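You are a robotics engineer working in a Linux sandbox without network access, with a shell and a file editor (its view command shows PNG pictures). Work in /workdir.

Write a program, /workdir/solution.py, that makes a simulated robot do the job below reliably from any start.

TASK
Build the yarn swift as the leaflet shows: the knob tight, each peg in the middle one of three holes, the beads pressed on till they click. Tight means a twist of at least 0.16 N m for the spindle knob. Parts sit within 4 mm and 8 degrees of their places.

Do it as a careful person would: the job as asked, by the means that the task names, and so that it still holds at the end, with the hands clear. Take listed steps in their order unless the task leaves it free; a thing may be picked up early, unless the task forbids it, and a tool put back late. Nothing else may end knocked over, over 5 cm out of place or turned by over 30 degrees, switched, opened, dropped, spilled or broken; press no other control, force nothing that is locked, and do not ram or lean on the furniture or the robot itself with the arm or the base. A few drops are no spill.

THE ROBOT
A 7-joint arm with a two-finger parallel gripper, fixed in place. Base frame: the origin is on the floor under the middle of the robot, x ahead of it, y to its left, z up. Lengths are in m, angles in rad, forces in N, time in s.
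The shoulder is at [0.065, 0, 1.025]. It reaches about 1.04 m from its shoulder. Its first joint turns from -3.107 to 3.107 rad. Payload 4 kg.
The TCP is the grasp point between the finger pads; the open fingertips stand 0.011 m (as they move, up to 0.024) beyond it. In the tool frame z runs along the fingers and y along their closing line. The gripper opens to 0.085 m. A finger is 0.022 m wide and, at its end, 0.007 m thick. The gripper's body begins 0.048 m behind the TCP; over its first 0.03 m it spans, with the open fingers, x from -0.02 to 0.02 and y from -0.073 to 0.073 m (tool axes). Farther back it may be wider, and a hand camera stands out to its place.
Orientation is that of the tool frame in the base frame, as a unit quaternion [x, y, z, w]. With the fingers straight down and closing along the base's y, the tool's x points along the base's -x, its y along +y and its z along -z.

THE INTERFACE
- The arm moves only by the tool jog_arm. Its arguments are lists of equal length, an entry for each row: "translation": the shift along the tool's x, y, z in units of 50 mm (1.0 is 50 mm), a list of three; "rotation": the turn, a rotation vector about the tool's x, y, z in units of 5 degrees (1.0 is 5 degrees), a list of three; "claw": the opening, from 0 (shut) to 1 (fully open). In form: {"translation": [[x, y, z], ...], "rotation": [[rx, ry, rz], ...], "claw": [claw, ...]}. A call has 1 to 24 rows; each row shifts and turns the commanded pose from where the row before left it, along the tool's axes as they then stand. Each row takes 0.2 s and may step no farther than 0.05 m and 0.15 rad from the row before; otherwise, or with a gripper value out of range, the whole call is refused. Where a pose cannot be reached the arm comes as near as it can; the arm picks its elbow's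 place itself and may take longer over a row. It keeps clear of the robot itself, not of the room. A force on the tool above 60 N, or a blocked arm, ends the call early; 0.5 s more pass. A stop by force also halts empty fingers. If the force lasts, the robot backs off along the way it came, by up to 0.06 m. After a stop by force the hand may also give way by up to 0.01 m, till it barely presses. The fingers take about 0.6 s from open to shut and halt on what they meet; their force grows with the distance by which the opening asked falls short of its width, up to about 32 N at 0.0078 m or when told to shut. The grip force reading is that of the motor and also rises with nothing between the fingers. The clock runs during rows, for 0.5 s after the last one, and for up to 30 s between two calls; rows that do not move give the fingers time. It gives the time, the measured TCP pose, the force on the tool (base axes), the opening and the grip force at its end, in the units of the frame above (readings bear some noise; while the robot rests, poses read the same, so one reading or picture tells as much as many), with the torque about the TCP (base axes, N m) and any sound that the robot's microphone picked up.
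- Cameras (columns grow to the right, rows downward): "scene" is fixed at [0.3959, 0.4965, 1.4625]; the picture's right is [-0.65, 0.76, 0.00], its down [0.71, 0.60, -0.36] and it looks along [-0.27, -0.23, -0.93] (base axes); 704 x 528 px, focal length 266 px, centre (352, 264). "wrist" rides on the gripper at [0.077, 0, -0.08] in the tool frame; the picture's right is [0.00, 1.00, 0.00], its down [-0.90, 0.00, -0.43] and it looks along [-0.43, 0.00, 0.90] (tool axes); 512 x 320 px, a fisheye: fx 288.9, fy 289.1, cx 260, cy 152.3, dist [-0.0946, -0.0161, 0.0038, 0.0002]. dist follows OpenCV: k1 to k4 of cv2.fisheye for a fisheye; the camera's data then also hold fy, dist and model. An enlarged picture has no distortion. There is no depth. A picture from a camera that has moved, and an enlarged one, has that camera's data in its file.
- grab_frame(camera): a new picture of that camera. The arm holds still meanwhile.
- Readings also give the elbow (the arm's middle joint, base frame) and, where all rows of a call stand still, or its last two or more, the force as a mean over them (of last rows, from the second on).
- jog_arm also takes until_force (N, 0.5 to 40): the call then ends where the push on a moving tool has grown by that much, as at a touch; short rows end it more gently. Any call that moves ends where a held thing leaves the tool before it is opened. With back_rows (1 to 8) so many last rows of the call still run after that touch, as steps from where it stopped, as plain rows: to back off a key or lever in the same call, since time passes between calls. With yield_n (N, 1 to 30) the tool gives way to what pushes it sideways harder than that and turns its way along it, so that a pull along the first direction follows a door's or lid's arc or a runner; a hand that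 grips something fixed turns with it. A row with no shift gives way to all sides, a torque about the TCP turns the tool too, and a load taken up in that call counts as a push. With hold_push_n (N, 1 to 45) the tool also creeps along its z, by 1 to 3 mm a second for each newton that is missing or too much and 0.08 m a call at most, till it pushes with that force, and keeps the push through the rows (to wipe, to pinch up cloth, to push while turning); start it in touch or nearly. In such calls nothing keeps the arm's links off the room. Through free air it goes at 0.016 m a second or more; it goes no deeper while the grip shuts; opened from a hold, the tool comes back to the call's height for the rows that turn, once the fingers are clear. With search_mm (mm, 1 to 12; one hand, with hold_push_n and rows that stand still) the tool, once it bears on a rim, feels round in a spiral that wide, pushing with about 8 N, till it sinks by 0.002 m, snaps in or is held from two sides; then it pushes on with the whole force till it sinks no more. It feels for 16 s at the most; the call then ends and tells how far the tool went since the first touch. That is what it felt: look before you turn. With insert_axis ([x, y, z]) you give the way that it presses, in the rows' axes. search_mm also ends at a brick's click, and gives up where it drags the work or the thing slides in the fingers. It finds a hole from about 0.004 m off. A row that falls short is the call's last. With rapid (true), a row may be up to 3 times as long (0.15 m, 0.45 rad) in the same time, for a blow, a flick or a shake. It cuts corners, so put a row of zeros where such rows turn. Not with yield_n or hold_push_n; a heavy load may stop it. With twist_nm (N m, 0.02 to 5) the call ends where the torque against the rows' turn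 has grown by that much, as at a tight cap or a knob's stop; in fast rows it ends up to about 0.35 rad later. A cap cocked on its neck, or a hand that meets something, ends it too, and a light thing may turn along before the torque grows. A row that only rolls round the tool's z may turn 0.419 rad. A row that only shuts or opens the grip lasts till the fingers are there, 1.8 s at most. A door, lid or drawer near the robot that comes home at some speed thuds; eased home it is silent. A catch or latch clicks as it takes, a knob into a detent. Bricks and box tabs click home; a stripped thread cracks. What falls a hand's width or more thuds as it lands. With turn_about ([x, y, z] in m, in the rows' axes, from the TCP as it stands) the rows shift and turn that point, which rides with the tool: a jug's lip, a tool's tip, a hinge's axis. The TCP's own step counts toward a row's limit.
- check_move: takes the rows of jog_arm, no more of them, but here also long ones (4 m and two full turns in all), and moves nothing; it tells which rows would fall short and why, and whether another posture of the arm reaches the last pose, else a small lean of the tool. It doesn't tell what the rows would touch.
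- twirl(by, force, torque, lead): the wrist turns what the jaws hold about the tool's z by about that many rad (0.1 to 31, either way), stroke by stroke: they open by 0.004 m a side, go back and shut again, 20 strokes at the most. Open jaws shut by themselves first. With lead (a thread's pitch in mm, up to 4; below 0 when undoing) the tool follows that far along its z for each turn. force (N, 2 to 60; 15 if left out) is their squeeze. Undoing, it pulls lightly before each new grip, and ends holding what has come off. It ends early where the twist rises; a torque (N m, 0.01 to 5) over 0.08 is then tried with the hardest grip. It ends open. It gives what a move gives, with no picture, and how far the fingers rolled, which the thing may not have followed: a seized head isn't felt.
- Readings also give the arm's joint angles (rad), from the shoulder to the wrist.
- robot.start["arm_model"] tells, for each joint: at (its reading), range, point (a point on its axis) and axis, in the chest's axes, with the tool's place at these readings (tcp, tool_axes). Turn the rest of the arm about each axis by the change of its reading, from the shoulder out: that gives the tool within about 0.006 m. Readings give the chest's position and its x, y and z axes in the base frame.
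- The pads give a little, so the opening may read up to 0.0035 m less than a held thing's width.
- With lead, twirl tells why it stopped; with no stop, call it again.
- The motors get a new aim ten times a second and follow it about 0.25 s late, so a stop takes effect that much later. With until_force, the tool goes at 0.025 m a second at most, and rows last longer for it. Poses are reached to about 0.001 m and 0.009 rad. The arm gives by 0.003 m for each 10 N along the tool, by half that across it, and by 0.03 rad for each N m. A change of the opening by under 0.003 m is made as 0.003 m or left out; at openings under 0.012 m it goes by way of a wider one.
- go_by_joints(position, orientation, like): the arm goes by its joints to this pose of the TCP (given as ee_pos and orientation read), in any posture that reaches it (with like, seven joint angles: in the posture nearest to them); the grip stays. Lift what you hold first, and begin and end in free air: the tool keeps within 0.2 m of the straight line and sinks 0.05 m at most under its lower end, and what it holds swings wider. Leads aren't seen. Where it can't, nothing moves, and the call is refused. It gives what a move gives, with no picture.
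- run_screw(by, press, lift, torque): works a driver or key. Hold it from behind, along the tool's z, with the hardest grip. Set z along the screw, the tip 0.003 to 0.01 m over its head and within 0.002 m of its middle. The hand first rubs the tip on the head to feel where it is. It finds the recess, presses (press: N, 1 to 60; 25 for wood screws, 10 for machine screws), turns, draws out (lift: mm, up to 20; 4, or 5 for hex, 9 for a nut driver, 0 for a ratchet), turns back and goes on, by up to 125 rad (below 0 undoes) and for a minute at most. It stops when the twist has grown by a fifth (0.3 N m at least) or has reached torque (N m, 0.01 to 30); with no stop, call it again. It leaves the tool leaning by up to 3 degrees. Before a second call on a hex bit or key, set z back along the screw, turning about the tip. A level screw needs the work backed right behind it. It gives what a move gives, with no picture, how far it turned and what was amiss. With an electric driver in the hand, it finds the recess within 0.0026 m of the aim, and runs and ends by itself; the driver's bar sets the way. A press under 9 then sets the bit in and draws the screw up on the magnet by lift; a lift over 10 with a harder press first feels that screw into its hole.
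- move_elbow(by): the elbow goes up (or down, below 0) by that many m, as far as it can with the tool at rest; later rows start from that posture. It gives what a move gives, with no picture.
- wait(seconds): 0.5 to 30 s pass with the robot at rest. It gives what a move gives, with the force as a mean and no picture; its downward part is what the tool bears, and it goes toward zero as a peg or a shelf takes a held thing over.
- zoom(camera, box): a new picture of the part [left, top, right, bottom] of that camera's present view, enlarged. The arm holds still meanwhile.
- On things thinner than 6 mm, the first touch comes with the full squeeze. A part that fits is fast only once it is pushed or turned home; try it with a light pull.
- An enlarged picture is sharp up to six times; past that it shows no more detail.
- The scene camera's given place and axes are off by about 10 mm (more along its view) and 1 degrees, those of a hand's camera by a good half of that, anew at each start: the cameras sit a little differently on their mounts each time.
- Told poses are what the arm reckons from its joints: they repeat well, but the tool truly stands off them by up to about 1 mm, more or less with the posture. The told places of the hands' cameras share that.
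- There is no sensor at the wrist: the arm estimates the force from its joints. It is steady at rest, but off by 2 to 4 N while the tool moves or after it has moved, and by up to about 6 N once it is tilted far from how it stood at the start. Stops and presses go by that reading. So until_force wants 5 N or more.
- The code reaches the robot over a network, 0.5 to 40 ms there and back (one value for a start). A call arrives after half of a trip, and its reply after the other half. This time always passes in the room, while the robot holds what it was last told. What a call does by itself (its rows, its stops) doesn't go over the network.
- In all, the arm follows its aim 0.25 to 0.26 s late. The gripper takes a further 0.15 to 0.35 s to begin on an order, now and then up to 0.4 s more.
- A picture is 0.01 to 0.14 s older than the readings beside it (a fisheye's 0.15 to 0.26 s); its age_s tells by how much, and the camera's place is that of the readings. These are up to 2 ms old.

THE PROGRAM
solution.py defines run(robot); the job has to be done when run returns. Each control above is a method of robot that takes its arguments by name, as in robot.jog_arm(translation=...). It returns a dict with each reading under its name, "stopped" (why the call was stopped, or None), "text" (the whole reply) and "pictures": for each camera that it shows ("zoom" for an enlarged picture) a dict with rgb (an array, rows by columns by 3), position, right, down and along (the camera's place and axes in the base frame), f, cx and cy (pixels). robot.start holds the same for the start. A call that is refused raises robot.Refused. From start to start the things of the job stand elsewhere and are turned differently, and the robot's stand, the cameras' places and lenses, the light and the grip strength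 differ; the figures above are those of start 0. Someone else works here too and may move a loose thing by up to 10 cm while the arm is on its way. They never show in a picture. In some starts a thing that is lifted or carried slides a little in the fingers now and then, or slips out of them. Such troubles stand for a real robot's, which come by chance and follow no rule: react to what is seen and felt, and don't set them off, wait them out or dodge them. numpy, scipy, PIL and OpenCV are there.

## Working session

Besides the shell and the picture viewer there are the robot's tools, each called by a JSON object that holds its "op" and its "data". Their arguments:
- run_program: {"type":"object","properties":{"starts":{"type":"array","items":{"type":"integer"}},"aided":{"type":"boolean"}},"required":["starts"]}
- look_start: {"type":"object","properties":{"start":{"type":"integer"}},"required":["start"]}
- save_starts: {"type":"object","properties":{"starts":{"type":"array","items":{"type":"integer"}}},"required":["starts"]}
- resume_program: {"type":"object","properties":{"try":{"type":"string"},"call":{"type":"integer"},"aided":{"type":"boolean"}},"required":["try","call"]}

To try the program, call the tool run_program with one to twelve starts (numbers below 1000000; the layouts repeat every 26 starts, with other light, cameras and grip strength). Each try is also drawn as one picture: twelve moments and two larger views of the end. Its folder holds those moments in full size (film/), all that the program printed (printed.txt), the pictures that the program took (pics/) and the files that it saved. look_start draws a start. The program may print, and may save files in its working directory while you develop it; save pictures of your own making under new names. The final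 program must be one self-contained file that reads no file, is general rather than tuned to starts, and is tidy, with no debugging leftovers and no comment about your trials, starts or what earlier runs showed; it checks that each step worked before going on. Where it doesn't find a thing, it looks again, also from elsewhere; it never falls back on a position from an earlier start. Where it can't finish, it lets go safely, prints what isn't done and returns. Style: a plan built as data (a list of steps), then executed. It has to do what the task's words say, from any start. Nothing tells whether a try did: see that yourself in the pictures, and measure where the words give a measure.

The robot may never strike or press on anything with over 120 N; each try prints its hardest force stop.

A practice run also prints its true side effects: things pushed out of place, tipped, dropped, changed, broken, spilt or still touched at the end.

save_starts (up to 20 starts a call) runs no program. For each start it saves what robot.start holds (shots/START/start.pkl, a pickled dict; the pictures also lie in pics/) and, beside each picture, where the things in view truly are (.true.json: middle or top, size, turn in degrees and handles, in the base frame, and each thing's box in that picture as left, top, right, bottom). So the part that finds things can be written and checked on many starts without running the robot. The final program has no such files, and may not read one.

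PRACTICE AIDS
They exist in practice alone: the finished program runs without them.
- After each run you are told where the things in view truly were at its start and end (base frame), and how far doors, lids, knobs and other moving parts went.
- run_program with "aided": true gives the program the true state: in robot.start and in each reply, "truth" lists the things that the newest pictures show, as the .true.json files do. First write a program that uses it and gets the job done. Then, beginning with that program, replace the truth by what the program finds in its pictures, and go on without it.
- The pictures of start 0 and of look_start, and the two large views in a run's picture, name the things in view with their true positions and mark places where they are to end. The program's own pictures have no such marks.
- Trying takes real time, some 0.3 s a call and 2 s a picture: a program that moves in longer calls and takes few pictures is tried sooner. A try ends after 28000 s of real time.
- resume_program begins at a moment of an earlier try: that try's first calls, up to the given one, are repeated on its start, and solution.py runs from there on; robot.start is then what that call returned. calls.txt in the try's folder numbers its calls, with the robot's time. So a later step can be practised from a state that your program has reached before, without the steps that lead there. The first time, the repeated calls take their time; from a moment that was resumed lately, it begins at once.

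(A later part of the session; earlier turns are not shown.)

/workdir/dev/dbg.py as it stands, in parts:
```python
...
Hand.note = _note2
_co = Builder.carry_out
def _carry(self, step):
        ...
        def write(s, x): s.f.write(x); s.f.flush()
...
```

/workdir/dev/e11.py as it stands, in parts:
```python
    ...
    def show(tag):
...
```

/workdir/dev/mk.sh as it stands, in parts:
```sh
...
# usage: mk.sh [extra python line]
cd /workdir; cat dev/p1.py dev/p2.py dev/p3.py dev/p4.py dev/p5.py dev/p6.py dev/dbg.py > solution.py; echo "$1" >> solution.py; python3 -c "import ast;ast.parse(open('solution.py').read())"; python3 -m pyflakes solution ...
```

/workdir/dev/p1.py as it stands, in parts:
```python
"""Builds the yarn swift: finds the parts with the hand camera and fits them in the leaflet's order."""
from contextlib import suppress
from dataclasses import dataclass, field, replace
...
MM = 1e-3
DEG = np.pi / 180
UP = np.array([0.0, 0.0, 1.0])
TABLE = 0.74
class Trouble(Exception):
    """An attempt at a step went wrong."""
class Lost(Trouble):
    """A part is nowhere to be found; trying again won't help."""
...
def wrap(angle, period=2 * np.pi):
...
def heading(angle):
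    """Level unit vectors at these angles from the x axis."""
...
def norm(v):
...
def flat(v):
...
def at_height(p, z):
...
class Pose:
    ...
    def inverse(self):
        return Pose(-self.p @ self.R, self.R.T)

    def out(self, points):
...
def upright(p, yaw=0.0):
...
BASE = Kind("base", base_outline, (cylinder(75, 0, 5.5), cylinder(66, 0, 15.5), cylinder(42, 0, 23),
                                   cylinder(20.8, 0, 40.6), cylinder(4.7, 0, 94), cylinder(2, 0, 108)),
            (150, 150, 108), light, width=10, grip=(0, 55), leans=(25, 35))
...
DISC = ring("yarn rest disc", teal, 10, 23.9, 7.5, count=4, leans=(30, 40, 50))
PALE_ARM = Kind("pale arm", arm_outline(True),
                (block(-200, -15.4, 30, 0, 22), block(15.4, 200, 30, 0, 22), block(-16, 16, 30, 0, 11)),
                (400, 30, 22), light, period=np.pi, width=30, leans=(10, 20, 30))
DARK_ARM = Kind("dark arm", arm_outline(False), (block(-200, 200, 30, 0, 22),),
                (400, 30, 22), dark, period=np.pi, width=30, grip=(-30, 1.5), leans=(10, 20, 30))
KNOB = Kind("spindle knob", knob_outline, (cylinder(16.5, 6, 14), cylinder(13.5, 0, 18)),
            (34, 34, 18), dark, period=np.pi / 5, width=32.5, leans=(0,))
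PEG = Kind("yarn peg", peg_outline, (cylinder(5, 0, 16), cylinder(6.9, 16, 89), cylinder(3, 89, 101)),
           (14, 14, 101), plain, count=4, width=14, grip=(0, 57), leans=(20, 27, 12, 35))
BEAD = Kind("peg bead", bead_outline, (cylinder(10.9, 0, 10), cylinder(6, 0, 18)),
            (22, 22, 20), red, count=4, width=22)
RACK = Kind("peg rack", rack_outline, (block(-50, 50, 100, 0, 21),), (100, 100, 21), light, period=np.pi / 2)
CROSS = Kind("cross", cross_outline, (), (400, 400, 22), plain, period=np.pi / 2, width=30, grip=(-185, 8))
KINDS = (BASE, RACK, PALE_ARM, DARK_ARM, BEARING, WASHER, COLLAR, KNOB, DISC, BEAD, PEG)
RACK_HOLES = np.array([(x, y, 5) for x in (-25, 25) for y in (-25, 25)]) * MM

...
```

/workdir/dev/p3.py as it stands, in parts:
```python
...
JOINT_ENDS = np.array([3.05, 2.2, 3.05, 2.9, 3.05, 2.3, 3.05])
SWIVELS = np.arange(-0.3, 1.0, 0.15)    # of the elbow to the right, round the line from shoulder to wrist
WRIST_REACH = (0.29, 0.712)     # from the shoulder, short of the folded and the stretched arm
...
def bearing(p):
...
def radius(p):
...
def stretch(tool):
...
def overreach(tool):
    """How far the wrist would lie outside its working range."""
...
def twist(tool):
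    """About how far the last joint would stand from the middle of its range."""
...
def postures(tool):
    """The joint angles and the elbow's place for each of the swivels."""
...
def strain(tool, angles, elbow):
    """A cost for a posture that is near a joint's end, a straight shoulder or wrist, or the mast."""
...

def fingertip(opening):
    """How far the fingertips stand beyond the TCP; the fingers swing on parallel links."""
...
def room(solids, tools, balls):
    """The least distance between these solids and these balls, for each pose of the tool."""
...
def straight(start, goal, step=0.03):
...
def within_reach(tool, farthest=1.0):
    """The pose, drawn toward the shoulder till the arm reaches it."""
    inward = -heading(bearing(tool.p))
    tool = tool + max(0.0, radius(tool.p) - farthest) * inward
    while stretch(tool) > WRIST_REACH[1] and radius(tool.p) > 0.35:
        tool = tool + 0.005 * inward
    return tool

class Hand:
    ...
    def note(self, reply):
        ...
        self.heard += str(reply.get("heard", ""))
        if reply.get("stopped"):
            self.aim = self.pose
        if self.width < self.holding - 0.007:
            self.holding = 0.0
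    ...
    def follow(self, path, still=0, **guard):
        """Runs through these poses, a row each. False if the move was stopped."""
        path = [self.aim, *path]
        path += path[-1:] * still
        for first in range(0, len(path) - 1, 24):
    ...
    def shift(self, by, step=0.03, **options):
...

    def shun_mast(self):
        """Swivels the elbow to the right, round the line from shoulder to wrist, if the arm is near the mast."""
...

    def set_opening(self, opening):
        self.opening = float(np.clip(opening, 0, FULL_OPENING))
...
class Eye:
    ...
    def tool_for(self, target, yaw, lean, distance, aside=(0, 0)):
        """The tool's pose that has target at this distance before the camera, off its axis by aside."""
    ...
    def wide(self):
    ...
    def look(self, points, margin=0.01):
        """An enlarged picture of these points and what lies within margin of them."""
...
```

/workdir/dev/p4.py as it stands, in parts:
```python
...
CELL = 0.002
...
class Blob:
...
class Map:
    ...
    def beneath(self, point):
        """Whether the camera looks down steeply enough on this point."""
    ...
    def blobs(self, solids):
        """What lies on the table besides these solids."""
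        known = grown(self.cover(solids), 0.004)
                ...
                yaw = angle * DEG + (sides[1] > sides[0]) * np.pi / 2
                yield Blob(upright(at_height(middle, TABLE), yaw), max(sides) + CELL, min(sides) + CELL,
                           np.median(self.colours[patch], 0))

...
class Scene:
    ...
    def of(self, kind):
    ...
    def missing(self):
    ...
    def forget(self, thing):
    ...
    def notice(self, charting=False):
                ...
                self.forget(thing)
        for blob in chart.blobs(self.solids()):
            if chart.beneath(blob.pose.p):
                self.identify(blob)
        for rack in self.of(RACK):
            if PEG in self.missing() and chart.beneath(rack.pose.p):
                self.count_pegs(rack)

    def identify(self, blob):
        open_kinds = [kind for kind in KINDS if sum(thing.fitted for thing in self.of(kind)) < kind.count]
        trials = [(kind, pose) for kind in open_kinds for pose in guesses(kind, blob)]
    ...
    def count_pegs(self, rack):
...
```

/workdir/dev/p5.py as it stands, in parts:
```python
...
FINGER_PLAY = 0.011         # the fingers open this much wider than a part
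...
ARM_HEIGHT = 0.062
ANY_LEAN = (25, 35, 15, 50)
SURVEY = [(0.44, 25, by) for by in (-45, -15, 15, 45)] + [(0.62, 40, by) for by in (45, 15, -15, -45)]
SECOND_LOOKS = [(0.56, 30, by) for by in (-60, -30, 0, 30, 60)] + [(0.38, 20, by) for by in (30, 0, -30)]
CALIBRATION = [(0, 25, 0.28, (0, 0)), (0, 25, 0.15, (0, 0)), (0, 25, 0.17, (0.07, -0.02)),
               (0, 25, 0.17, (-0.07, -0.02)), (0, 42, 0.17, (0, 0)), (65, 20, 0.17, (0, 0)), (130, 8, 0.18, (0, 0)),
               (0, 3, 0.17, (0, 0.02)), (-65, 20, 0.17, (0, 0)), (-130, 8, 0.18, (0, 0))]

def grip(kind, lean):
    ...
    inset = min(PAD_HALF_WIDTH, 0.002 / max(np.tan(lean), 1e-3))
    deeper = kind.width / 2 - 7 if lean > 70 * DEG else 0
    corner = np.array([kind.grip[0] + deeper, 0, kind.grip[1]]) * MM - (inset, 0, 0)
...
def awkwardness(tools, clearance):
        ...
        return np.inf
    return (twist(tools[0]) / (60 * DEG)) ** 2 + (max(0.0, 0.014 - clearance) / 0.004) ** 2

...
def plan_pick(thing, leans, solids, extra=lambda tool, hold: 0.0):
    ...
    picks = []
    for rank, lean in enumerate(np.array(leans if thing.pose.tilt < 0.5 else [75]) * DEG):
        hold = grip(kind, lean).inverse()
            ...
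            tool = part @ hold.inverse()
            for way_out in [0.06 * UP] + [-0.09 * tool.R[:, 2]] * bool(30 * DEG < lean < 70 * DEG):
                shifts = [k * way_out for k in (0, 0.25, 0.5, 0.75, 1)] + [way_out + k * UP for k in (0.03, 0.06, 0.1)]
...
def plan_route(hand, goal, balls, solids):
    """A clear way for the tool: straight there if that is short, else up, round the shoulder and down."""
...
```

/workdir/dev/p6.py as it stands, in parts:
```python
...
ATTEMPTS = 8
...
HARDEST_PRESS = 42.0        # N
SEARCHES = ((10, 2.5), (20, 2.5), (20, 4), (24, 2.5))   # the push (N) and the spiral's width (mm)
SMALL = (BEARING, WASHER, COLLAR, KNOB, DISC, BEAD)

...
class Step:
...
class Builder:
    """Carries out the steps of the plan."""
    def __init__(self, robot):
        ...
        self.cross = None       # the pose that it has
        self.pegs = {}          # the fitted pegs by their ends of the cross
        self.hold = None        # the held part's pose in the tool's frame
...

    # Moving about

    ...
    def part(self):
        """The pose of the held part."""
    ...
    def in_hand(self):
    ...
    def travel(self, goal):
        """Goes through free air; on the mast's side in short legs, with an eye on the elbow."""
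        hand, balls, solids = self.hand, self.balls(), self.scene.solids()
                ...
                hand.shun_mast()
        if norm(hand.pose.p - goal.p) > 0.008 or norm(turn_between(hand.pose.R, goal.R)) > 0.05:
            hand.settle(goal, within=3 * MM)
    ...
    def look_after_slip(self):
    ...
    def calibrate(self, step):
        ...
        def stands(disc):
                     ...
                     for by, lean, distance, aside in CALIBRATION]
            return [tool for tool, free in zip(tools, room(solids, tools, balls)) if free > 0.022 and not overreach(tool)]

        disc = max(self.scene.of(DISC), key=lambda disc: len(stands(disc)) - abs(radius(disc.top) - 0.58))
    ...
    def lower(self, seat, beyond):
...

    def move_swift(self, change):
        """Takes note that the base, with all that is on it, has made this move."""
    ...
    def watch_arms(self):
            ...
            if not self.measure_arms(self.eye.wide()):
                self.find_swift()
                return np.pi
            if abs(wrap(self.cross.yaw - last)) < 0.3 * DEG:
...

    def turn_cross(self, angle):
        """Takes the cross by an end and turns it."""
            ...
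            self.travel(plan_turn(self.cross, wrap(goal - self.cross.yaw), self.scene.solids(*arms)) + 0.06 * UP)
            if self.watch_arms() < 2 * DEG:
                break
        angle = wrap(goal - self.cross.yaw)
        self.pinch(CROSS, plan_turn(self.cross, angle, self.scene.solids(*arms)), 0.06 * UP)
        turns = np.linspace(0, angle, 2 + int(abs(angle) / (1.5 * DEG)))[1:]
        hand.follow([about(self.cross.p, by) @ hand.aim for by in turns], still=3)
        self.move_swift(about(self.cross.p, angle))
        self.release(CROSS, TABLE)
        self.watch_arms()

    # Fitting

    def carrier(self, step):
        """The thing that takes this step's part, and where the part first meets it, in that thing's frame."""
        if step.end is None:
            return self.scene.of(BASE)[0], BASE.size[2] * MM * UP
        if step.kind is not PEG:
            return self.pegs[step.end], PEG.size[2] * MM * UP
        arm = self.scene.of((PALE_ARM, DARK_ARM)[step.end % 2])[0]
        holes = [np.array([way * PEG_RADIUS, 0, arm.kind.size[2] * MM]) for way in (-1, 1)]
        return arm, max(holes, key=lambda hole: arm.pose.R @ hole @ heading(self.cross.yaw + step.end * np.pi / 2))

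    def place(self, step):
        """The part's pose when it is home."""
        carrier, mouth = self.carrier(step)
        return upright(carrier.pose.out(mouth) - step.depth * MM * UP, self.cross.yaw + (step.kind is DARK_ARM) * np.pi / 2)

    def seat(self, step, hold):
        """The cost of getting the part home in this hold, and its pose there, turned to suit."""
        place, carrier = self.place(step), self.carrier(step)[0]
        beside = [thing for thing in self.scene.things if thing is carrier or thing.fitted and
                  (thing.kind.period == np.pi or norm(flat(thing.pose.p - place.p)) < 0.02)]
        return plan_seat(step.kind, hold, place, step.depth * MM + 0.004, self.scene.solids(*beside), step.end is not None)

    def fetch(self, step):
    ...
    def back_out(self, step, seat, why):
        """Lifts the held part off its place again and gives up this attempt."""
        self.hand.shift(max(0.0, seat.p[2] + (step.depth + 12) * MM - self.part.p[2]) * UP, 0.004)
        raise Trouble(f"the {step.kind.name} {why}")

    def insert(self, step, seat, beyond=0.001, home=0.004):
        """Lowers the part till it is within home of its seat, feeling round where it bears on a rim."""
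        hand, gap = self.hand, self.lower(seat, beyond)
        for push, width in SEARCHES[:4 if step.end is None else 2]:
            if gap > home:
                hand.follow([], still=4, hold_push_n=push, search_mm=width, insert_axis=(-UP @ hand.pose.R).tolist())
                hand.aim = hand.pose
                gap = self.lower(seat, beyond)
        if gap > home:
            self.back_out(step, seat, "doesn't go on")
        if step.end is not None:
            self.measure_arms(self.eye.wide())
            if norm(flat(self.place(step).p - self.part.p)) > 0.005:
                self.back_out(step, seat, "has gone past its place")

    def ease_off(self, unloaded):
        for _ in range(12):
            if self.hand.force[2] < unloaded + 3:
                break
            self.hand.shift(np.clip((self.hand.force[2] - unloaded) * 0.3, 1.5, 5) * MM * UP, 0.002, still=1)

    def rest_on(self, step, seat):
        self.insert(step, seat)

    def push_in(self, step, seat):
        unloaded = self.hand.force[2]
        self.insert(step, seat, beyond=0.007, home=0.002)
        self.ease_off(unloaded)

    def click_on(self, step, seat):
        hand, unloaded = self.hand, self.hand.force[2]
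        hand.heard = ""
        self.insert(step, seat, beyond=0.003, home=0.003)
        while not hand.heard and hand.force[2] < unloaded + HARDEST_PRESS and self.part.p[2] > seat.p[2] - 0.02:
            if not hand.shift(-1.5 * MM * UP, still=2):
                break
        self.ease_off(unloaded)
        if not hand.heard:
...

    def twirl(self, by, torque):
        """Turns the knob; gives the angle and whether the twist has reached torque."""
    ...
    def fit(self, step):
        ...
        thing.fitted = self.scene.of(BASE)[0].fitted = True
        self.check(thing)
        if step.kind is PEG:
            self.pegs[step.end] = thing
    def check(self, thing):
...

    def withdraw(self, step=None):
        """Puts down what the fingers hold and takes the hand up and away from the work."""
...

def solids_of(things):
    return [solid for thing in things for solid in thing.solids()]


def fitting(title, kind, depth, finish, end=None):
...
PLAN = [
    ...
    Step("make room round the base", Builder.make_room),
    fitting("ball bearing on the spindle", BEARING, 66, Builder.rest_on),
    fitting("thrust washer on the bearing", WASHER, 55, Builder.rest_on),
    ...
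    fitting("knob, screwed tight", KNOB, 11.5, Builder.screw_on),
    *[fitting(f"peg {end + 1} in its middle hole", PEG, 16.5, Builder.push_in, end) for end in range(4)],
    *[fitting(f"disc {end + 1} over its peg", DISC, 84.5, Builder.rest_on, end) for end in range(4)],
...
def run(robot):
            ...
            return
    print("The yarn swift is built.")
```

```bash
cd /workdir && python3 - <<'EOF'
import sys, re; sys.path.insert(0,'dev')
from sub import sub
def between(f, a, b, new):
    s = open('dev/'+f).read(); i = s.index(a); j = s.index(b, i); open('dev/'+f,'w').write(s[:i] + new + s[j:])
open('dev/sub.py','a').write('''
def between(f, a, b, new):
    s = open('/workdir/dev/'+f).read(); assert s.count(a) == 1, (f, a, s.count(a)); i = s.index(a); j = s.index(b, i); open('/workdir/dev/'+f,'w').write(s[:i] + new + s[j:])
''')
# ---- p1
sub('p1.py', '''        return Pose(-self.p @ self.R, self.R.T)''', '''        back = np.linalg.inv(self.R)
        return Pose(-back @ self.p, back)''')
sub('p1.py', "for y in (-25, 25)]) * MM", "for y in (-25, 25)]) * MM")
sub('p1.py', "[(x, y, 5) for x", "[(x, y, 4.7) for x")
# ---- p3
sub('p3.py', "SWIVELS = np.arange(-0.3, 1.0, 0.15)    #", "SWIVELS = np.arange(1, 7) * 0.15        #")
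sub('p3.py', '''def fingertip(opening):''', '''def least_strain(tool):
    return strain(tool, *postures(tool)).min()


def fingertip(opening):''')
between('p3.py', "    def shun_mast(self):", "    def set_opening", '''    def ease_elbow(self, ahead):
        """Swivels the elbow, with the tool at rest, where that spares the arm here and in the pose ahead."""
        now = np.array(self.reply["joint angles"])
        (here, elbows), (there, later_elbows) = postures(self.pose), postures(ahead)
        here = now + wrap(here - now)
        costs = strain(self.pose, here, elbows) + strain(ahead, here + wrap(there - here), later_elbows)
        present, best = norm(elbows - self.reply["elbow"]).argmin(), costs.argmin()
        astray = strain(self.pose, now, np.array(self.reply["elbow"])) - strain(self.pose, here[present], elbows[present])
        if costs[present] + 2 * astray < costs[best] + 2:
            return
        place = {"position": self.reply["ee_pos"], "orientation": self.reply["orientation"]}
        for swivel in np.linspace(best, present, abs(best - present) // 3 + 1, endpoint=False)[::-1]:
            with suppress(self.robot.Refused):
                self.note(self.robot.go_by_joints(**place, like=here[round(swivel)].tolist()))
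        self.aim = self.pose

''')
sub('p3.py', '''        if reply.get("stopped"):
            self.aim = self.pose
''', '''        if reply.get("stopped") or any(key.startswith("out of reach") for key in reply):
            self.aim = self.pose
''')
sub('p3.py', '''        path = [self.aim, *path]
''', '''        path = [self.aim, *(straight(self.aim, path[0], 0.045) if path else []), *path[1:]]
''')
sub('p3.py', '''    """The pose, drawn toward the shoulder till the arm reaches it."""
    inward = -heading(bearing(tool.p))
    tool = tool + max(0.0, radius(tool.p) - farthest) * inward
    while stretch(tool) > WRIST_REACH[1] and radius(tool.p) > 0.35:
        tool = tool + 0.005 * inward
''', '''    """The pose, shifted toward or away from the shoulder till the arm reaches it."""
    inward = -heading(bearing(tool.p))
    tool = tool + max(0.0, radius(tool.p) - farthest) * inward
    while stretch(tool) > WRIST_REACH[1] and radius(tool.p) > 0.35:
        tool = tool + 0.005 * inward
    while stretch(tool) < WRIST_REACH[0]:
        tool = tool + -0.005 * inward
''')
# ---- p4
between('p4.py', "        for blob in chart.blobs(self.solids()):\n            if chart.beneath", "    def identify", '''        for blob in chart.blobs(self.solids()):
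            self.identify(blob, [kind for kind in KINDS if kind is not PEG])
        for rack in self.of(RACK):
            if PEG in self.missing() and chart.beneath(rack.pose.p):
                self.count_pegs(rack)
            for blob in chart.blobs(self.solids()) if PEG in self.missing() else []:
                self.identify(blob, [PEG])

''')
sub('p4.py', '''    def identify(self, blob):
        open_kinds = [kind for kind in KINDS if''', '''    def identify(self, blob, kinds):
        open_kinds = [kind for kind in kinds if''')
sub('p4.py', '''                yield Blob(upright(at_height(middle, TABLE), yaw), max(sides) + CELL, min(sides) + CELL,
                           np.median(self.colours[patch], 0))''', '''                if self.beneath(at_height(middle, TABLE)):
                    yield Blob(upright(at_height(middle, TABLE), yaw), max(sides) + CELL, min(sides) + CELL,
                               np.median(self.colours[patch], 0))''')
sub('p4.py', '''"""What lies on the table besides these solids."""''', '''"""What lies on the table beneath the camera, besides these solids."""''')
# ---- p5
sub('p5.py', "(-65, 20, 0.17, (0, 0)), (-130, 8, 0.18, (0, 0))]", "(-55, 20, 0.17, (0, 0)), (-110, 8, 0.18, (0, 0))]")
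sub('p5.py', '''    return (twist(tools[0]) / (60 * DEG)) ** 2 + (max(0.0, 0.014 - clearance) / 0.004) ** 2''',
'''    strained = least_strain(tools[0])
    if strained > 16:
        return np.inf
    return (twist(tools[0]) / (60 * DEG)) ** 2 + 0.4 * strained + (max(0.0, 0.014 - clearance) / 0.004) ** 2''')
sub('p5.py', "else [75]) * DEG", "else LYING_LEANS) * DEG")
sub('p5.py', "ANY_LEAN = (25, 35, 15, 50)\n", "ANY_LEAN = (25, 35, 15, 50)\nLYING_LEANS = (62, 70, 78)\n")
sub('p5.py', "if lean > 70 * DEG else 0", "if lean > 60 * DEG else 0")
sub('p5.py', "bool(30 * DEG < lean < 70 * DEG)", "bool(30 * DEG < lean < 60 * DEG)")
# ---- p6
between('p6.py', "        self.pegs = {}  ", "    # Moving about", '''        self.done = {}          # the finished steps, with the things that they fitted
        self.hold = None        # the held part's pose in the tool's frame
        self.tried = []         # the attitudes of this step's earlier grips

    def attempt(self, step):
        if self.scene.held and not self.hand.holding:
            self.look_after_slip()
        self.done[step] = step.action(self, step)
        self.tried = []

''')
between('p6.py', '''        """Goes through free air; on the mast's side''', "        if norm(hand.pose.p - goal.p) > 0.008", '''        """Goes through free air in short legs, with an eye on the elbow."""
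        hand, balls, solids = self.hand, self.balls(), self.scene.solids()
        hand.aim = hand.pose
        route = plan_route(hand, goal, balls, solids)
        for leg in np.array_split(route, (len(route) + 5) // 6):
            if room(solids, [hand.pose], balls)[0] > 0.02:
                hand.ease_elbow(leg[-1])
            if not hand.follow(list(leg)):
                hand.shift(0.02 * UP, 0.005)
                raise Trouble("the hand met something on its way")
''')
sub('p6.py', '''            return [tool for tool, free in zip(tools, room(solids, tools, balls)) if free > 0.022 and not overreach(tool)]''',
'''            return [tool for tool, free in zip(tools, room(solids, tools, balls))
                    if free > 0.022 and not overreach(tool) and least_strain(tool) < 5]''')
between('p6.py', "    def move_swift(self, change):", "    def turn_cross", '''    def landmark(self):
        """The outline that shows best where the swift is, and its pose."""
        for kind, arm in ((CROSS, DARK_ARM), (PALE_ARM, PALE_ARM)):
            if any(thing.fitted for thing in self.scene.of(arm)):
                return kind, self.cross + ARM_HEIGHT * UP
        return BASE, self.cross

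    def move_swift(self, change):
        """Takes note that the base, with all that is on it, has made this move."""
        for thing in self.scene.things:
            if thing.fitted or thing.kind is BASE:
                thing.pose = change @ thing.pose
        self.cross = change @ self.cross

    def measure_swift(self, view, reach=0.004):
        """Finds how the swift has shifted, by up to reach, and how its arms have turned. False if it doesn't show."""
        kind, pose = self.landmark()
        for half in np.minimum([2 * DEG, np.pi], kind.period / 2):
            yaws = np.linspace(-half, half, 2 * round(half / (1.6 * DEG)) + 1)
            match = view.match(kind, pose, reach, self.in_hand(), give=(1, 1, 0, 0, 0, 3 * (half > 0)), yaws=yaws)
            if match.quality > 0.5:
                break
        if match.quality > 0.35:
            self.move_swift(match.pose @ pose.inverse())
        return match.quality > 0.35

    def watch_arms(self):
        """Waits till the arms, if any are on, stand still. Gives the angle by which they had turned."""
        first = self.cross.yaw
        for _ in range(10 * (self.landmark()[0] is not BASE)):
            last = self.cross.yaw
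            if not self.measure_swift(self.eye.wide()):
                self.find_swift()
                return np.pi
            if abs(wrap(self.cross.yaw - last)) < 0.3 * DEG:
                break
        return abs(wrap(self.cross.yaw - first))

    def find_swift(self):
        """Looks from high up for where the swift stands and how its arms lie."""
        for by in np.array([0, 40, -40]) * DEG:
            self.travel(within_reach(self.eye.tool_for(self.cross.p, bearing(self.cross.p) + by, 20 * DEG, 0.45)))
            view = self.eye.look(self.cross.p, 0.25)
            if self.measure_swift(view) or self.measure_swift(view, 0.11):
                return
        raise Lost("the swift is nowhere to be seen")

''')
sub('p6.py', '''            return self.pegs[step.end], PEG.size[2] * MM * UP''', '''            peg, = (thing for earlier, thing in self.done.items() if earlier.kind is PEG and earlier.end == step.end)
            return peg, PEG.size[2] * MM * UP''')
sub('p6.py', '''            self.find_swift()
            raise Trouble("the swift isn't where it was")''', '''            self.inspect()
            raise Trouble("the swift isn't where it was")''')
between('p6.py', "    def insert(self, step, seat", "    def twirl(self", '''    def insert(self, step, seat, beyond=0.001, home=0.004):
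        """Lowers the part till it is within home of its seat, feeling round where it bears on the spindle."""
        hand, gap = self.hand, self.lower(seat, beyond)
        for push, width in SEARCHES if step.end is None else []:
            if gap > home:
                hand.follow([], still=4, hold_push_n=push, search_mm=width, insert_axis=(-UP @ hand.pose.R).tolist())
                hand.aim = hand.pose
                gap = self.lower(seat, beyond)
        if gap > home:
            self.back_out(step, seat, "doesn't go on")

    def unload(self, seat):
        """Raises the held part slowly to just over its seat: a cross that springs back level shakes its pegs out."""
        for _ in range(3):
            short = seat.p[2] + HOVER - self.part.p[2]
            if short > 0.7 * MM:
                self.hand.shift(short * UP, 0.001, still=2)

    def set_on_cross(self, step, seat):
        self.insert(step, seat, beyond=-HOVER)
        self.unload(seat)
        self.measure_swift(self.eye.wide())
        if norm(flat(self.place(step).p - self.part.p)) > 0.005:
            self.back_out(step, seat, "has gone past its place")

    def click_on(self, step, seat):
        hand, unloaded = self.hand, self.hand.force[2]
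        hand.heard = ""
        self.insert(step, seat, beyond=0.002, home=0.003)
        while not hand.heard and hand.force[2] < unloaded + HARDEST_PRESS and self.part.p[2] > seat.p[2] - 0.015:
            if not hand.shift(-1.5 * MM * UP, still=2):
                break
        self.unload(seat)
        if not hand.heard:
            self.back_out(step, seat, "doesn't click")

''')
sub('p6.py', '''        self.hand.shift(max(0.0, seat.p[2] + (step.depth + 12) * MM - self.part.p[2]) * UP, 0.004)''',
 '''        self.hand.shift(max(0.0, seat.p[2] + (step.depth + 12) * MM - self.part.p[2]) * UP, 0.002)''')
between('p6.py', "        self.check(thing)\n", "    def withdraw", '''        self.watch_arms()
        if not self.sees(thing):
            self.scene.forget(thing)
            raise Trouble(f"the {step.kind.name} isn't in its place")
        return thing

    def sees(self, thing):
        """Whether a fitted part sits in its place, as seen from here or else from other sides."""
        kind = thing.kind
        for by in np.array([0, 50, -50]) * DEG:
            if by:
                self.travel(within_reach(self.eye.tool_for(thing.top, bearing(thing.top) + by, 25 * DEG, 0.24)))
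                self.watch_arms()
            view = self.eye.look([thing.pose.p, thing.top], min(0.1, kind.size[0] / 2 * MM + 0.02))
            match = view.match(kind, thing.pose, 0.005, self.scene.solids(thing) + self.in_hand(),
                               give=(3, 3, 5, 1, 1, 8 * (kind.period > 0)),
                               yaws=np.array([0, 12, -12] if kind is KNOB else [0]) * DEG)
            if match.quality > 0.35 and abs(match.pose.p[2] - thing.pose.p[2]) < 0.007:
                return True
        return False

    def inspect(self, step=None):
        """Looks the swift over; the steps whose parts have come off its arms are to be done again."""
        self.find_swift()
        fitted = {earlier: thing for earlier, thing in self.done.items() if earlier.end is not None}
        capped = [earlier.end for earlier in fitted if earlier.kind is BEAD]
        gone = [earlier for earlier, thing in fitted.items()
                if not (earlier.kind is PEG and earlier.end in capped or self.sees(thing))]
        for earlier in gone:
            self.scene.forget(self.done.pop(earlier))
        if gone:
            raise Trouble("come undone: " + ", ".join(earlier.title for earlier in gone))

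''')
sub('p6.py', "SMALL = (", "HOVER = 0.0015              # parts are let go this far over their seats on the cross\nSMALL = (")
s = open('dev/p6.py').read().replace('Builder.rest_on', 'Builder.insert'); open('dev/p6.py','w').write(s)
between('p6.py', '''    *[fitting(f"peg {end + 1}''', '''    print("The yarn swift is built.")''', '''    *[fitting(f"peg {end + 1} in its middle hole", PEG, 17.2, Builder.set_on_cross, end) for end in range(4)],
    Step("check the pegs", Builder.inspect),
    *[fitting(f"disc {end + 1} over its peg", DISC, 83.8, Builder.set_on_cross, end) for end in range(4)],
    *[fitting(f"bead {end + 1}, clicked on", BEAD, 9, Builder.click_on, end) for end in range(4)],
    Step("check the discs and beads", Builder.inspect),
    Step("hand clear", Builder.withdraw),
]


def run(robot):
    builder, failures = Builder(robot), Counter()
    while to_do := [step for step in PLAN if step not in builder.done]:
        step = to_do[0]
        try:
            builder.attempt(step)
        except (Trouble, robot.Refused) as trouble:
            print(f"{step.title}: {trouble}")
            failures[step] += 1
            if isinstance(trouble, Lost) or failures[step] >= ATTEMPTS:
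                print("Not done: " + "; ".join(later.title for later in PLAN[:-1] if later not in builder.done))
                return builder.give_up()
''')
sub('p6.py', '''

def solids_of(things):''', '''
    def give_up(self):
        try:
            self.withdraw()
        except (Trouble, self.robot.Refused):
            self.hand.set_opening(self.hand.width + FINGER_PLAY)


def solids_of(things):''')
sub('p1.py', "from contextlib", "from collections import Counter\nfrom contextlib")
# ---- dbg
s = open('dev/dbg.py').read().replace('Builder.carry_out', 'Builder.attempt'); open('dev/dbg.py','w').write(s)
EOF
dev/mk.sh "_LOG['verbose']=True"; grep -n "measure_arms\|self.pegs\|shun_mast" dev/p*.py; python3 dev/t15.py | head -4
```

```text
[1.491, 0.202, -0.374, 1.555, 0.073, 1.398, 1.272] [ 1.34  0.21 -0.56  1.57  0.11  1.4   1.23] [0.08 0.08 1.44] [0.0721, 0.0811, 1.437] 6.255909049138822 [4.11 0.49 0.17 0.44 0.84 1.36]
[-0.377, 0.642, -0.956, 1.422, 0.529, 1.346, 2.541] [-0.41  0.63 -0.99  1.45  0.53  1.35  2.53] [ 0.29 -0.1   1.37] [0.287, -0.0989, 1.3651] 0.45951162173604904 [4.19 1.64 0.46 0.44 0.84 1.36]
[0.049, 0.232, 0.447, 1.571, -0.103, 1.361, -2.731] [-0.66  0.25 -0.48  1.56  0.12  1.36 -2.97] [ 0.14 -0.06  1.43] [0.16, -0.0009, 1.434] 2.6953357911908298 [ 8.46 13.02 12.62  8.2   5.18  3.38]
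0 0.3 0.02 	  1.0/+8  1.3/+3  0.4/+4  0.4/+4  0.4/+4 | 2.0/+9  7.4/+2     -    0.7/+2  0.0/+3 | 2.9/+9  4.6/+9     -    0.2/+4  0.2/+4 |
```

{"op": "run_program", "data": {"starts": [0,1,2,3,5,6]}}

```text
start 0: the program ran to its end; ended at 1396 s after 985 calls; force stops 0; side effects: none; picture: runs/031_start0/film.png
truly, at the start (base frame, m): swift base middle [0.361, 0.499, 0.794], turned 44.0 degrees; ball bearing middle [0.427, 0.255, 0.745], turned 151.0 degrees; thrust washer middle [0.475, 0.172, 0.744], turned 26.0 degrees; brass collar middle [0.431, 0.381, 0.746], turned -102.0 degrees; pale arm middle [0.242, 0.42, 0.751], turned -42.0 degrees; dark arm middle [0.168, 0.381, 0.751], turned -42.0 degrees; yarn peg middle [0.571, 0.198, 0.795], turned 159.0 degrees; yarn rest disc middle [0.28, 0.619, 0.745], turned 57.0 degrees; yarn peg middle [0.589, 0.245, 0.795], turned 159.0 degrees; yarn rest disc middle [0.183, 0.705, 0.745], turned -26.0 degrees; yarn peg middle [0.618, 0.18, 0.795], turned 159.0 degrees; yarn rest disc middle [0.233, 0.546, 0.745], turned 42.0 degrees; yarn peg middle [0.636, 0.227, 0.795], turned 159.0 degrees; yarn rest disc middle [0.074, 0.616, 0.745], turned -55.0 degrees; spindle knob middle [0.485, 0.331, 0.749], turned -41.0 degrees; peg bead middle [0.154, 0.608, 0.75], turned 49.0 degrees
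truly, at the end (base frame, m): swift base middle [0.364, 0.487, 0.794], turned 44.0 degrees; brass collar middle [0.364, 0.488, 0.83], turned 170.0 degrees; pale arm middle [0.363, 0.488, 0.813], turned -177.0 degrees; dark arm middle [0.364, 0.487, 0.813], turned -88.0 degrees; yarn peg middle [0.503, 0.494, 0.857], turned -125.0 degrees; yarn rest disc middle [0.224, 0.481, 0.829], turned 106.0 degrees; yarn peg middle [0.224, 0.482, 0.857], turned -126.0 degrees; yarn rest disc middle [0.357, 0.627, 0.829], turned 1.0 degrees; yarn peg middle [0.358, 0.627, 0.857], turned -126.0 degrees; yarn rest disc middle [0.369, 0.347, 0.829], turned 0.0 degrees; yarn peg middle [0.37, 0.347, 0.857], turned -125.0 degrees; yarn rest disc middle [0.502, 0.494, 0.829], turned -39.0 degrees; spindle knob middle [0.364, 0.487, 0.846], turned -25.0 degrees; peg bead middle [0.358, 0.627, 0.909], turned 35.0 degrees; peg bead middle [0.224, 0.482, 0.909], turned -147.0 degrees; peg bead middle [0.503, 0.494, 0.909], turned -95.0 degrees
bead 2, clicked on: the peg bead isn't where it was
The yarn swift is built.

start 1: the program ran to its end; ended at 1382 s after 972 calls; force stops 0; side effects: none; picture: runs/031_start1/film.png
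truly, at the start (base frame, m): swift base middle [0.504, 0.515, 0.794], turned -47.0 degrees; ball bearing middle [0.67, 0.431, 0.745], turned -62.0 degrees; thrust washer middle [0.796, 0.108, 0.744], turned -116.0 degrees; brass collar middle [0.71, 0.258, 0.746], turned -153.0 degrees; pale arm middle [0.411, 0.383, 0.751], turned -50.0 degrees; dark arm middle [0.308, 0.359, 0.751], turned -41.0 degrees; yarn peg middle [0.547, 0.106, 0.795], turned 157.0 degrees; yarn rest disc middle [0.055, 0.641, 0.745], turned -79.0 degrees; yarn peg middle [0.566, 0.152, 0.795], turned 157.0 degrees; yarn rest disc middle [0.372, 0.676, 0.745], turned -34.0 degrees; yarn peg middle [0.593, 0.087, 0.795], turned 157.0 degrees; yarn rest disc middle [0.265, 0.845, 0.745], turned -80.0 degrees; yarn peg middle [0.612, 0.133, 0.795], turned 157.0 degrees; yarn rest disc middle [0.43, 0.627, 0.745], turned -44.0 degrees; spindle knob middle [0.619, 0.352, 0.749], turned 80.0 degrees; peg bead middle [0.356, 0.564, 0.75], turned -90.0 degrees
truly, at the end (base frame, m): swift base middle [0.501, 0.472, 0.794], turned -48.0 degrees; brass collar middle [0.501, 0.472, 0.83], turned -130.0 degrees; pale arm middle [0.5, 0.472, 0.813], turned -173.0 degrees; dark arm middle [0.501, 0.472, 0.813], turned -83.0 degrees; yarn peg middle [0.639, 0.489, 0.857], turned 160.0 degrees; yarn rest disc middle [0.639, 0.489, 0.829], turned -158.0 degrees; yarn peg middle [0.361, 0.456, 0.857], turned -124.0 degrees; yarn rest disc middle [0.484, 0.611, 0.829], turned 22.0 degrees; yarn peg middle [0.484, 0.61, 0.857], turned -106.0 degrees; yarn rest disc middle [0.362, 0.456, 0.829], turned -38.0 degrees; yarn peg middle [0.517, 0.332, 0.857], turned 146.0 degrees; yarn rest disc middle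 [0.517, 0.333, 0.829], turned -68.0 degrees; spindle knob middle [0.501, 0.472, 0.846], turned 105.0 degrees; peg bead middle [0.361, 0.456, 0.909], turned -6.0 degrees; peg bead middle [0.639, 0.489, 0.909], turned -59.0 degrees; peg bead middle [0.484, 0.61, 0.909], turned -108.0 degrees
make room round the base: the base isn't where it was
The yarn swift is built.

start 2: the program ran to its end; ended at 459 s after 456 calls; force stops 0; side effects: sw upper on the floor; picture: runs/031_start2/film.png
truly, at the start (base frame, m): swift base middle [0.56, 0.428, 0.794], turned -52.0 degrees; ball bearing middle [0.79, 0.265, 0.745], turned -112.0 degrees; thrust washer middle [0.549, 0.128, 0.744], turned 176.0 degrees; brass collar middle [0.742, 0.03, 0.746], turned 85.0 degrees; pale arm middle [0.409, 0.397, 0.751], turned -47.0 degrees; dark arm middle [0.329, 0.379, 0.751], turned -50.0 degrees; yarn peg middle [0.663, 0.15, 0.795], turned 133.0 degrees; yarn rest disc middle [0.293, 0.777, 0.745], turned -23.0 degrees; yarn peg middle [0.699, 0.184, 0.795], turned 133.0 degrees; yarn rest disc middle [0.168, 0.729, 0.745], turned 98.0 degrees; yarn peg middle [0.697, 0.113, 0.795], turned 133.0 degrees; yarn rest disc middle [0.249, 0.586, 0.745], turned -120.0 degrees; yarn peg middle [0.734, 0.148, 0.795], turned 133.0 degrees; yarn rest disc middle [0.42, 0.635, 0.745], turned -18.0 degrees; spindle knob middle [0.611, 0.216, 0.749], turned 113.0 degrees; peg bead middle [0.462, 0.544, 0.75], turned 32.0 degrees
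truly, at the end (base frame, m): 
calibrate the hand camera: too few views of the disc
find the parts: not found: dark arm

start 3: the program ran to its end; ended at 1382 s after 997 calls; force stops 0; side effects: none; picture: runs/031_start3/film.png
truly, at the start (base frame, m): swift base middle [0.565, 0.261, 0.794], turned -53.0 degrees; ball bearing middle [0.811, 0.08, 0.745], turned -50.0 degrees; thrust washer middle [0.759, 0.139, 0.744], turned 20.0 degrees; brass collar middle [0.805, -0.022, 0.746], turned 142.0 degrees; pale arm middle [0.484, 0.159, 0.751], turned -46.0 degrees; dark arm middle [0.453, 0.101, 0.751], turned -45.0 degrees; yarn peg middle [0.665, -0.049, 0.795], turned 100.0 degrees; yarn rest disc middle [0.358, 0.423, 0.745], turned 128.0 degrees; yarn peg middle [0.714, -0.04, 0.795], turned 100.0 degrees; yarn rest disc middle [0.444, 0.33, 0.745], turned 177.0 degrees; yarn peg middle [0.674, -0.098, 0.795], turned 100.0 degrees; yarn rest disc middle [0.178, 0.4, 0.745], turned 134.0 degrees; yarn peg middle [0.723, -0.09, 0.795], turned 100.0 degrees; yarn rest disc middle [0.275, 0.372, 0.745], turned 111.0 degrees; spindle knob middle [0.627, 0.109, 0.749], turned 80.0 degrees; peg bead middle [0.503, 0.37, 0.75], turned -96.0 degrees
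truly, at the end (base frame, m): swift base middle [0.565, 0.261, 0.794], turned -53.0 degrees; thrust washer middle [0.565, 0.261, 0.797], turned 51.0 degrees; brass collar middle [0.565, 0.262, 0.83], turned -143.0 degrees; pale arm middle [0.564, 0.261, 0.813], turned -12.0 degrees; dark arm middle [0.564, 0.261, 0.813], turned 78.0 degrees; yarn peg middle [0.701, 0.232, 0.857], turned 154.0 degrees; yarn rest disc middle [0.701, 0.232, 0.829], turned 71.0 degrees; yarn peg middle [0.428, 0.289, 0.857], turned -171.0 degrees; yarn rest disc middle [0.591, 0.386, 0.829], turned -135.0 degrees; yarn peg middle [0.629, 0.313, 0.747], turned -147.0 degrees; yarn rest disc middle [0.534, 0.124, 0.829], turned 16.0 degrees; yarn peg middle [0.535, 0.124, 0.857], turned 146.0 degrees; yarn rest disc middle [0.428, 0.289, 0.829], turned 67.0 degrees; spindle knob middle [0.565, 0.261, 0.846], turned 87.0 degrees; peg bead middle [0.503, 0.37, 0.75], turned -96.0 degrees; peg bead middle [0.481, 0.519, 0.75], turned 40.0 degrees
peg 2 in its middle hole: the fingers couldn't get at the yarn peg
peg 2 in its middle hole: the fingers couldn't get at the yarn peg
peg 2 in its middle hole: the fingers couldn't get at the yarn peg
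peg 2 in its middle hole: the fingers couldn't get at the yarn peg
peg 2 in its middle hole: the fingers couldn't get at the yarn peg
peg 2 in its middle hole: the fingers couldn't get at the yarn peg
peg 2 in its middle hole: the fingers couldn't get at the yarn peg
peg 2 in its middle hole: the fingers couldn't get at the yarn peg

start 5: the program ran to its end; ended at 1571 s after 1039 calls; force stops 0; side effects: none; picture: runs/031_start5/film.png
truly, at the start (base frame, m): swift base middle [0.51, 0.534, 0.794], turned -38.0 degrees; ball bearing middle [0.674, -0.004, 0.745], turned -46.0 degrees; thrust washer middle [0.646, 0.362, 0.744], turned -140.0 degrees; brass collar middle [0.4, 0.376, 0.746], turned -79.0 degrees; pale arm middle [0.38, 0.291, 0.751], turned -46.0 degrees; dark arm middle [0.267, 0.281, 0.751], turned -47.0 degrees; yarn peg middle [0.626, 0.109, 0.795], turned 165.0 degrees; yarn rest disc middle [0.057, 0.69, 0.745], turned 163.0 degrees; yarn peg middle [0.639, 0.157, 0.795], turned 165.0 degrees; yarn rest disc middle [0.032, 0.577, 0.745], turned 176.0 degrees; yarn peg middle [0.675, 0.096, 0.795], turned 165.0 degrees; yarn rest disc middle [0.195, 0.742, 0.745], turned -173.0 degrees; yarn peg middle [0.688, 0.144, 0.795], turned 165.0 degrees; yarn rest disc middle [0.353, 0.506, 0.745], turned -141.0 degrees; spindle knob middle [0.591, 0.399, 0.749], turned 32.0 degrees; peg bead middle [0.471, 0.41, 0.75], turned 5.0 degrees
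truly, at the end (base frame, m): swift base middle [0.484, 0.52, 0.794], turned -45.0 degrees; thrust washer middle [0.484, 0.519, 0.797], turned -114.0 degrees; brass collar middle [0.484, 0.519, 0.83], turned -68.0 degrees; pale arm middle [0.484, 0.519, 0.813], turned -4.0 degrees; dark arm middle [0.484, 0.519, 0.813], turned -94.0 degrees; yarn peg middle [0.623, 0.509, 0.857], turned -123.0 degrees; yarn rest disc middle [0.473, 0.379, 0.829], turned 70.0 degrees; yarn peg middle [0.495, 0.658, 0.857], turned -105.0 degrees; yarn rest disc middle [0.624, 0.509, 0.829], turned 172.0 degrees; yarn peg middle [0.344, 0.53, 0.858], turned -122.0 degrees; yarn rest disc middle [0.345, 0.53, 0.829], turned -163.0 degrees; yarn peg middle [0.473, 0.379, 0.858], turned -124.0 degrees; yarn rest disc middle [0.494, 0.658, 0.829], turned -97.0 degrees; spindle knob middle [0.484, 0.52, 0.846], turned 38.0 degrees; peg bead middle [0.571, 0.328, 0.75], turned 5.0 degrees; peg bead middle [0.297, 0.637, 0.75], turned -2.0 degrees
bead 2, clicked on: the peg bead doesn't click
bead 2, clicked on: the peg bead doesn't go on
bead 2, clicked on: the peg bead doesn't go on
bead 2, clicked on: the peg bead doesn't go on
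bead 2, clicked on: the peg bead doesn't go on
bead 2, clicked on: the peg bead doesn't go on
bead 2, clicked on: the peg bead doesn't go on
bead 2, clicked on: the peg bead doesn't go on

start 6: the program ran to its end; ended at 1439 s after 1000 calls; force stops 0; side effects: none; picture: runs/031_start6/film.png
truly, at the start (base frame, m): swift base middle [0.522, 0.51, 0.794], turned -135.0 degrees; ball bearing middle [0.734, 0.31, 0.745], turned 92.0 degrees; thrust washer middle [0.781, 0.155, 0.744], turned -133.0 degrees; brass collar middle [0.448, 0.383, 0.746], turned -68.0 degrees; pale arm middle [0.337, 0.395, 0.751], turned -47.0 degrees; dark arm middle [0.22, 0.389, 0.751], turned 136.0 degrees; yarn peg middle [0.55, 0.125, 0.795], turned 126.0 degrees; yarn rest disc middle [0.137, 0.57, 0.745], turned -86.0 degrees; yarn peg middle [0.591, 0.155, 0.795], turned 126.0 degrees; yarn rest disc middle [0.059, 0.755, 0.745], turned -108.0 degrees; yarn peg middle [0.58, 0.085, 0.795], turned 126.0 degrees; yarn rest disc middle [0.335, 0.608, 0.745], turned -57.0 degrees; yarn peg middle [0.62, 0.114, 0.795], turned 126.0 degrees; yarn rest disc middle [0.101, 0.674, 0.745], turned 174.0 degrees; spindle knob middle [0.528, 0.349, 0.749], turned 57.0 degrees; peg bead middle [0.368, 0.463, 0.75], turned -174.0 degrees
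truly, at the end (base frame, m): swift base middle [0.522, 0.51, 0.794], turned -135.0 degrees; thrust washer middle [0.523, 0.511, 0.797], turned -96.0 degrees; brass collar middle [0.523, 0.511, 0.83], turned -65.0 degrees; pale arm middle [0.522, 0.511, 0.813], turned 173.0 degrees; dark arm middle [0.523, 0.511, 0.813], turned 83.0 degrees; yarn peg middle [0.661, 0.494, 0.857], turned -165.0 degrees; yarn rest disc middle [0.661, 0.495, 0.829], turned -81.0 degrees; yarn peg middle [0.383, 0.528, 0.857], turned -150.0 degrees; yarn rest disc middle [0.384, 0.528, 0.829], turned -114.0 degrees; yarn peg middle [0.539, 0.649, 0.857], turned -149.0 degrees; yarn rest disc middle [0.507, 0.372, 0.829], turned -51.0 degrees; yarn peg middle [0.506, 0.371, 0.857], turned -149.0 degrees; yarn rest disc middle [0.539, 0.649, 0.829], turned -171.0 degrees; spindle knob middle [0.522, 0.51, 0.846], turned 72.0 degrees; peg bead middle [0.507, 0.371, 0.909], turned -135.0 degrees; peg bead middle [0.539, 0.649, 0.909], turned 14.0 degrees
The yarn swift is built.
```

```bash
cd /workdir && dev/st.sh 031 14; grep -n "thud\|slipped\|stopped in\|blocked" runs/031_start2/log.txt | cut -c1-220 | head; grep -n "^==" runs/031_start2/log.txt
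```

```text
#### runs/031_start0: == hand clear  t=1390
      1 bead 2, clicked on: the peg bead isn't where it was
      1 The yarn swift is built.
   reach-or-block lines: 0
#### runs/031_start1: == hand clear  t=1380
      1 make room round the base: the base isn't where it was
      1 The yarn swift is built.
   reach-or-block lines: 0
#### runs/031_start2: == find the parts  t=307
      1 calibrate the hand camera: too few views of the disc
      1 find the parts: not found: dark arm
   reach-or-block lines: 0
#### runs/031_start3: == peg 2 in its middle hole  t=1376
      1 bead 2, clicked on: come undone: peg 2 in its middle hole
      8 peg 2 in its middle hole: the fingers couldn't get at the yarn peg
   reach-or-block lines: 0
#### runs/031_start5: == bead 2, clicked on  t=1527
      1 ball bearing on the spindle: the ball bearing doesn't go on
      1 bead 2, clicked on: the peg bead doesn't click
      7 bead 2, clicked on: the peg bead doesn't go on
   reach-or-block lines: 0
#### runs/031_start6: == hand clear  t=1434
      1 The yarn swift is built.
   reach-or-block lines: 0
162:   t120.5 [227.1 534.9  65.5] F [ 0.8 -0.2  0.9] w85.3 el [ 296  219 1295] q [ 0.8  0.9 -0.7  2.2  2.5  0.7 -2.2]  {'heard': 'thud, thud'}
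2:== find the table  t=0
3:== calibrate the hand camera  t=0
201:== calibrate the hand camera  t=165
387:== find the parts  t=307
```

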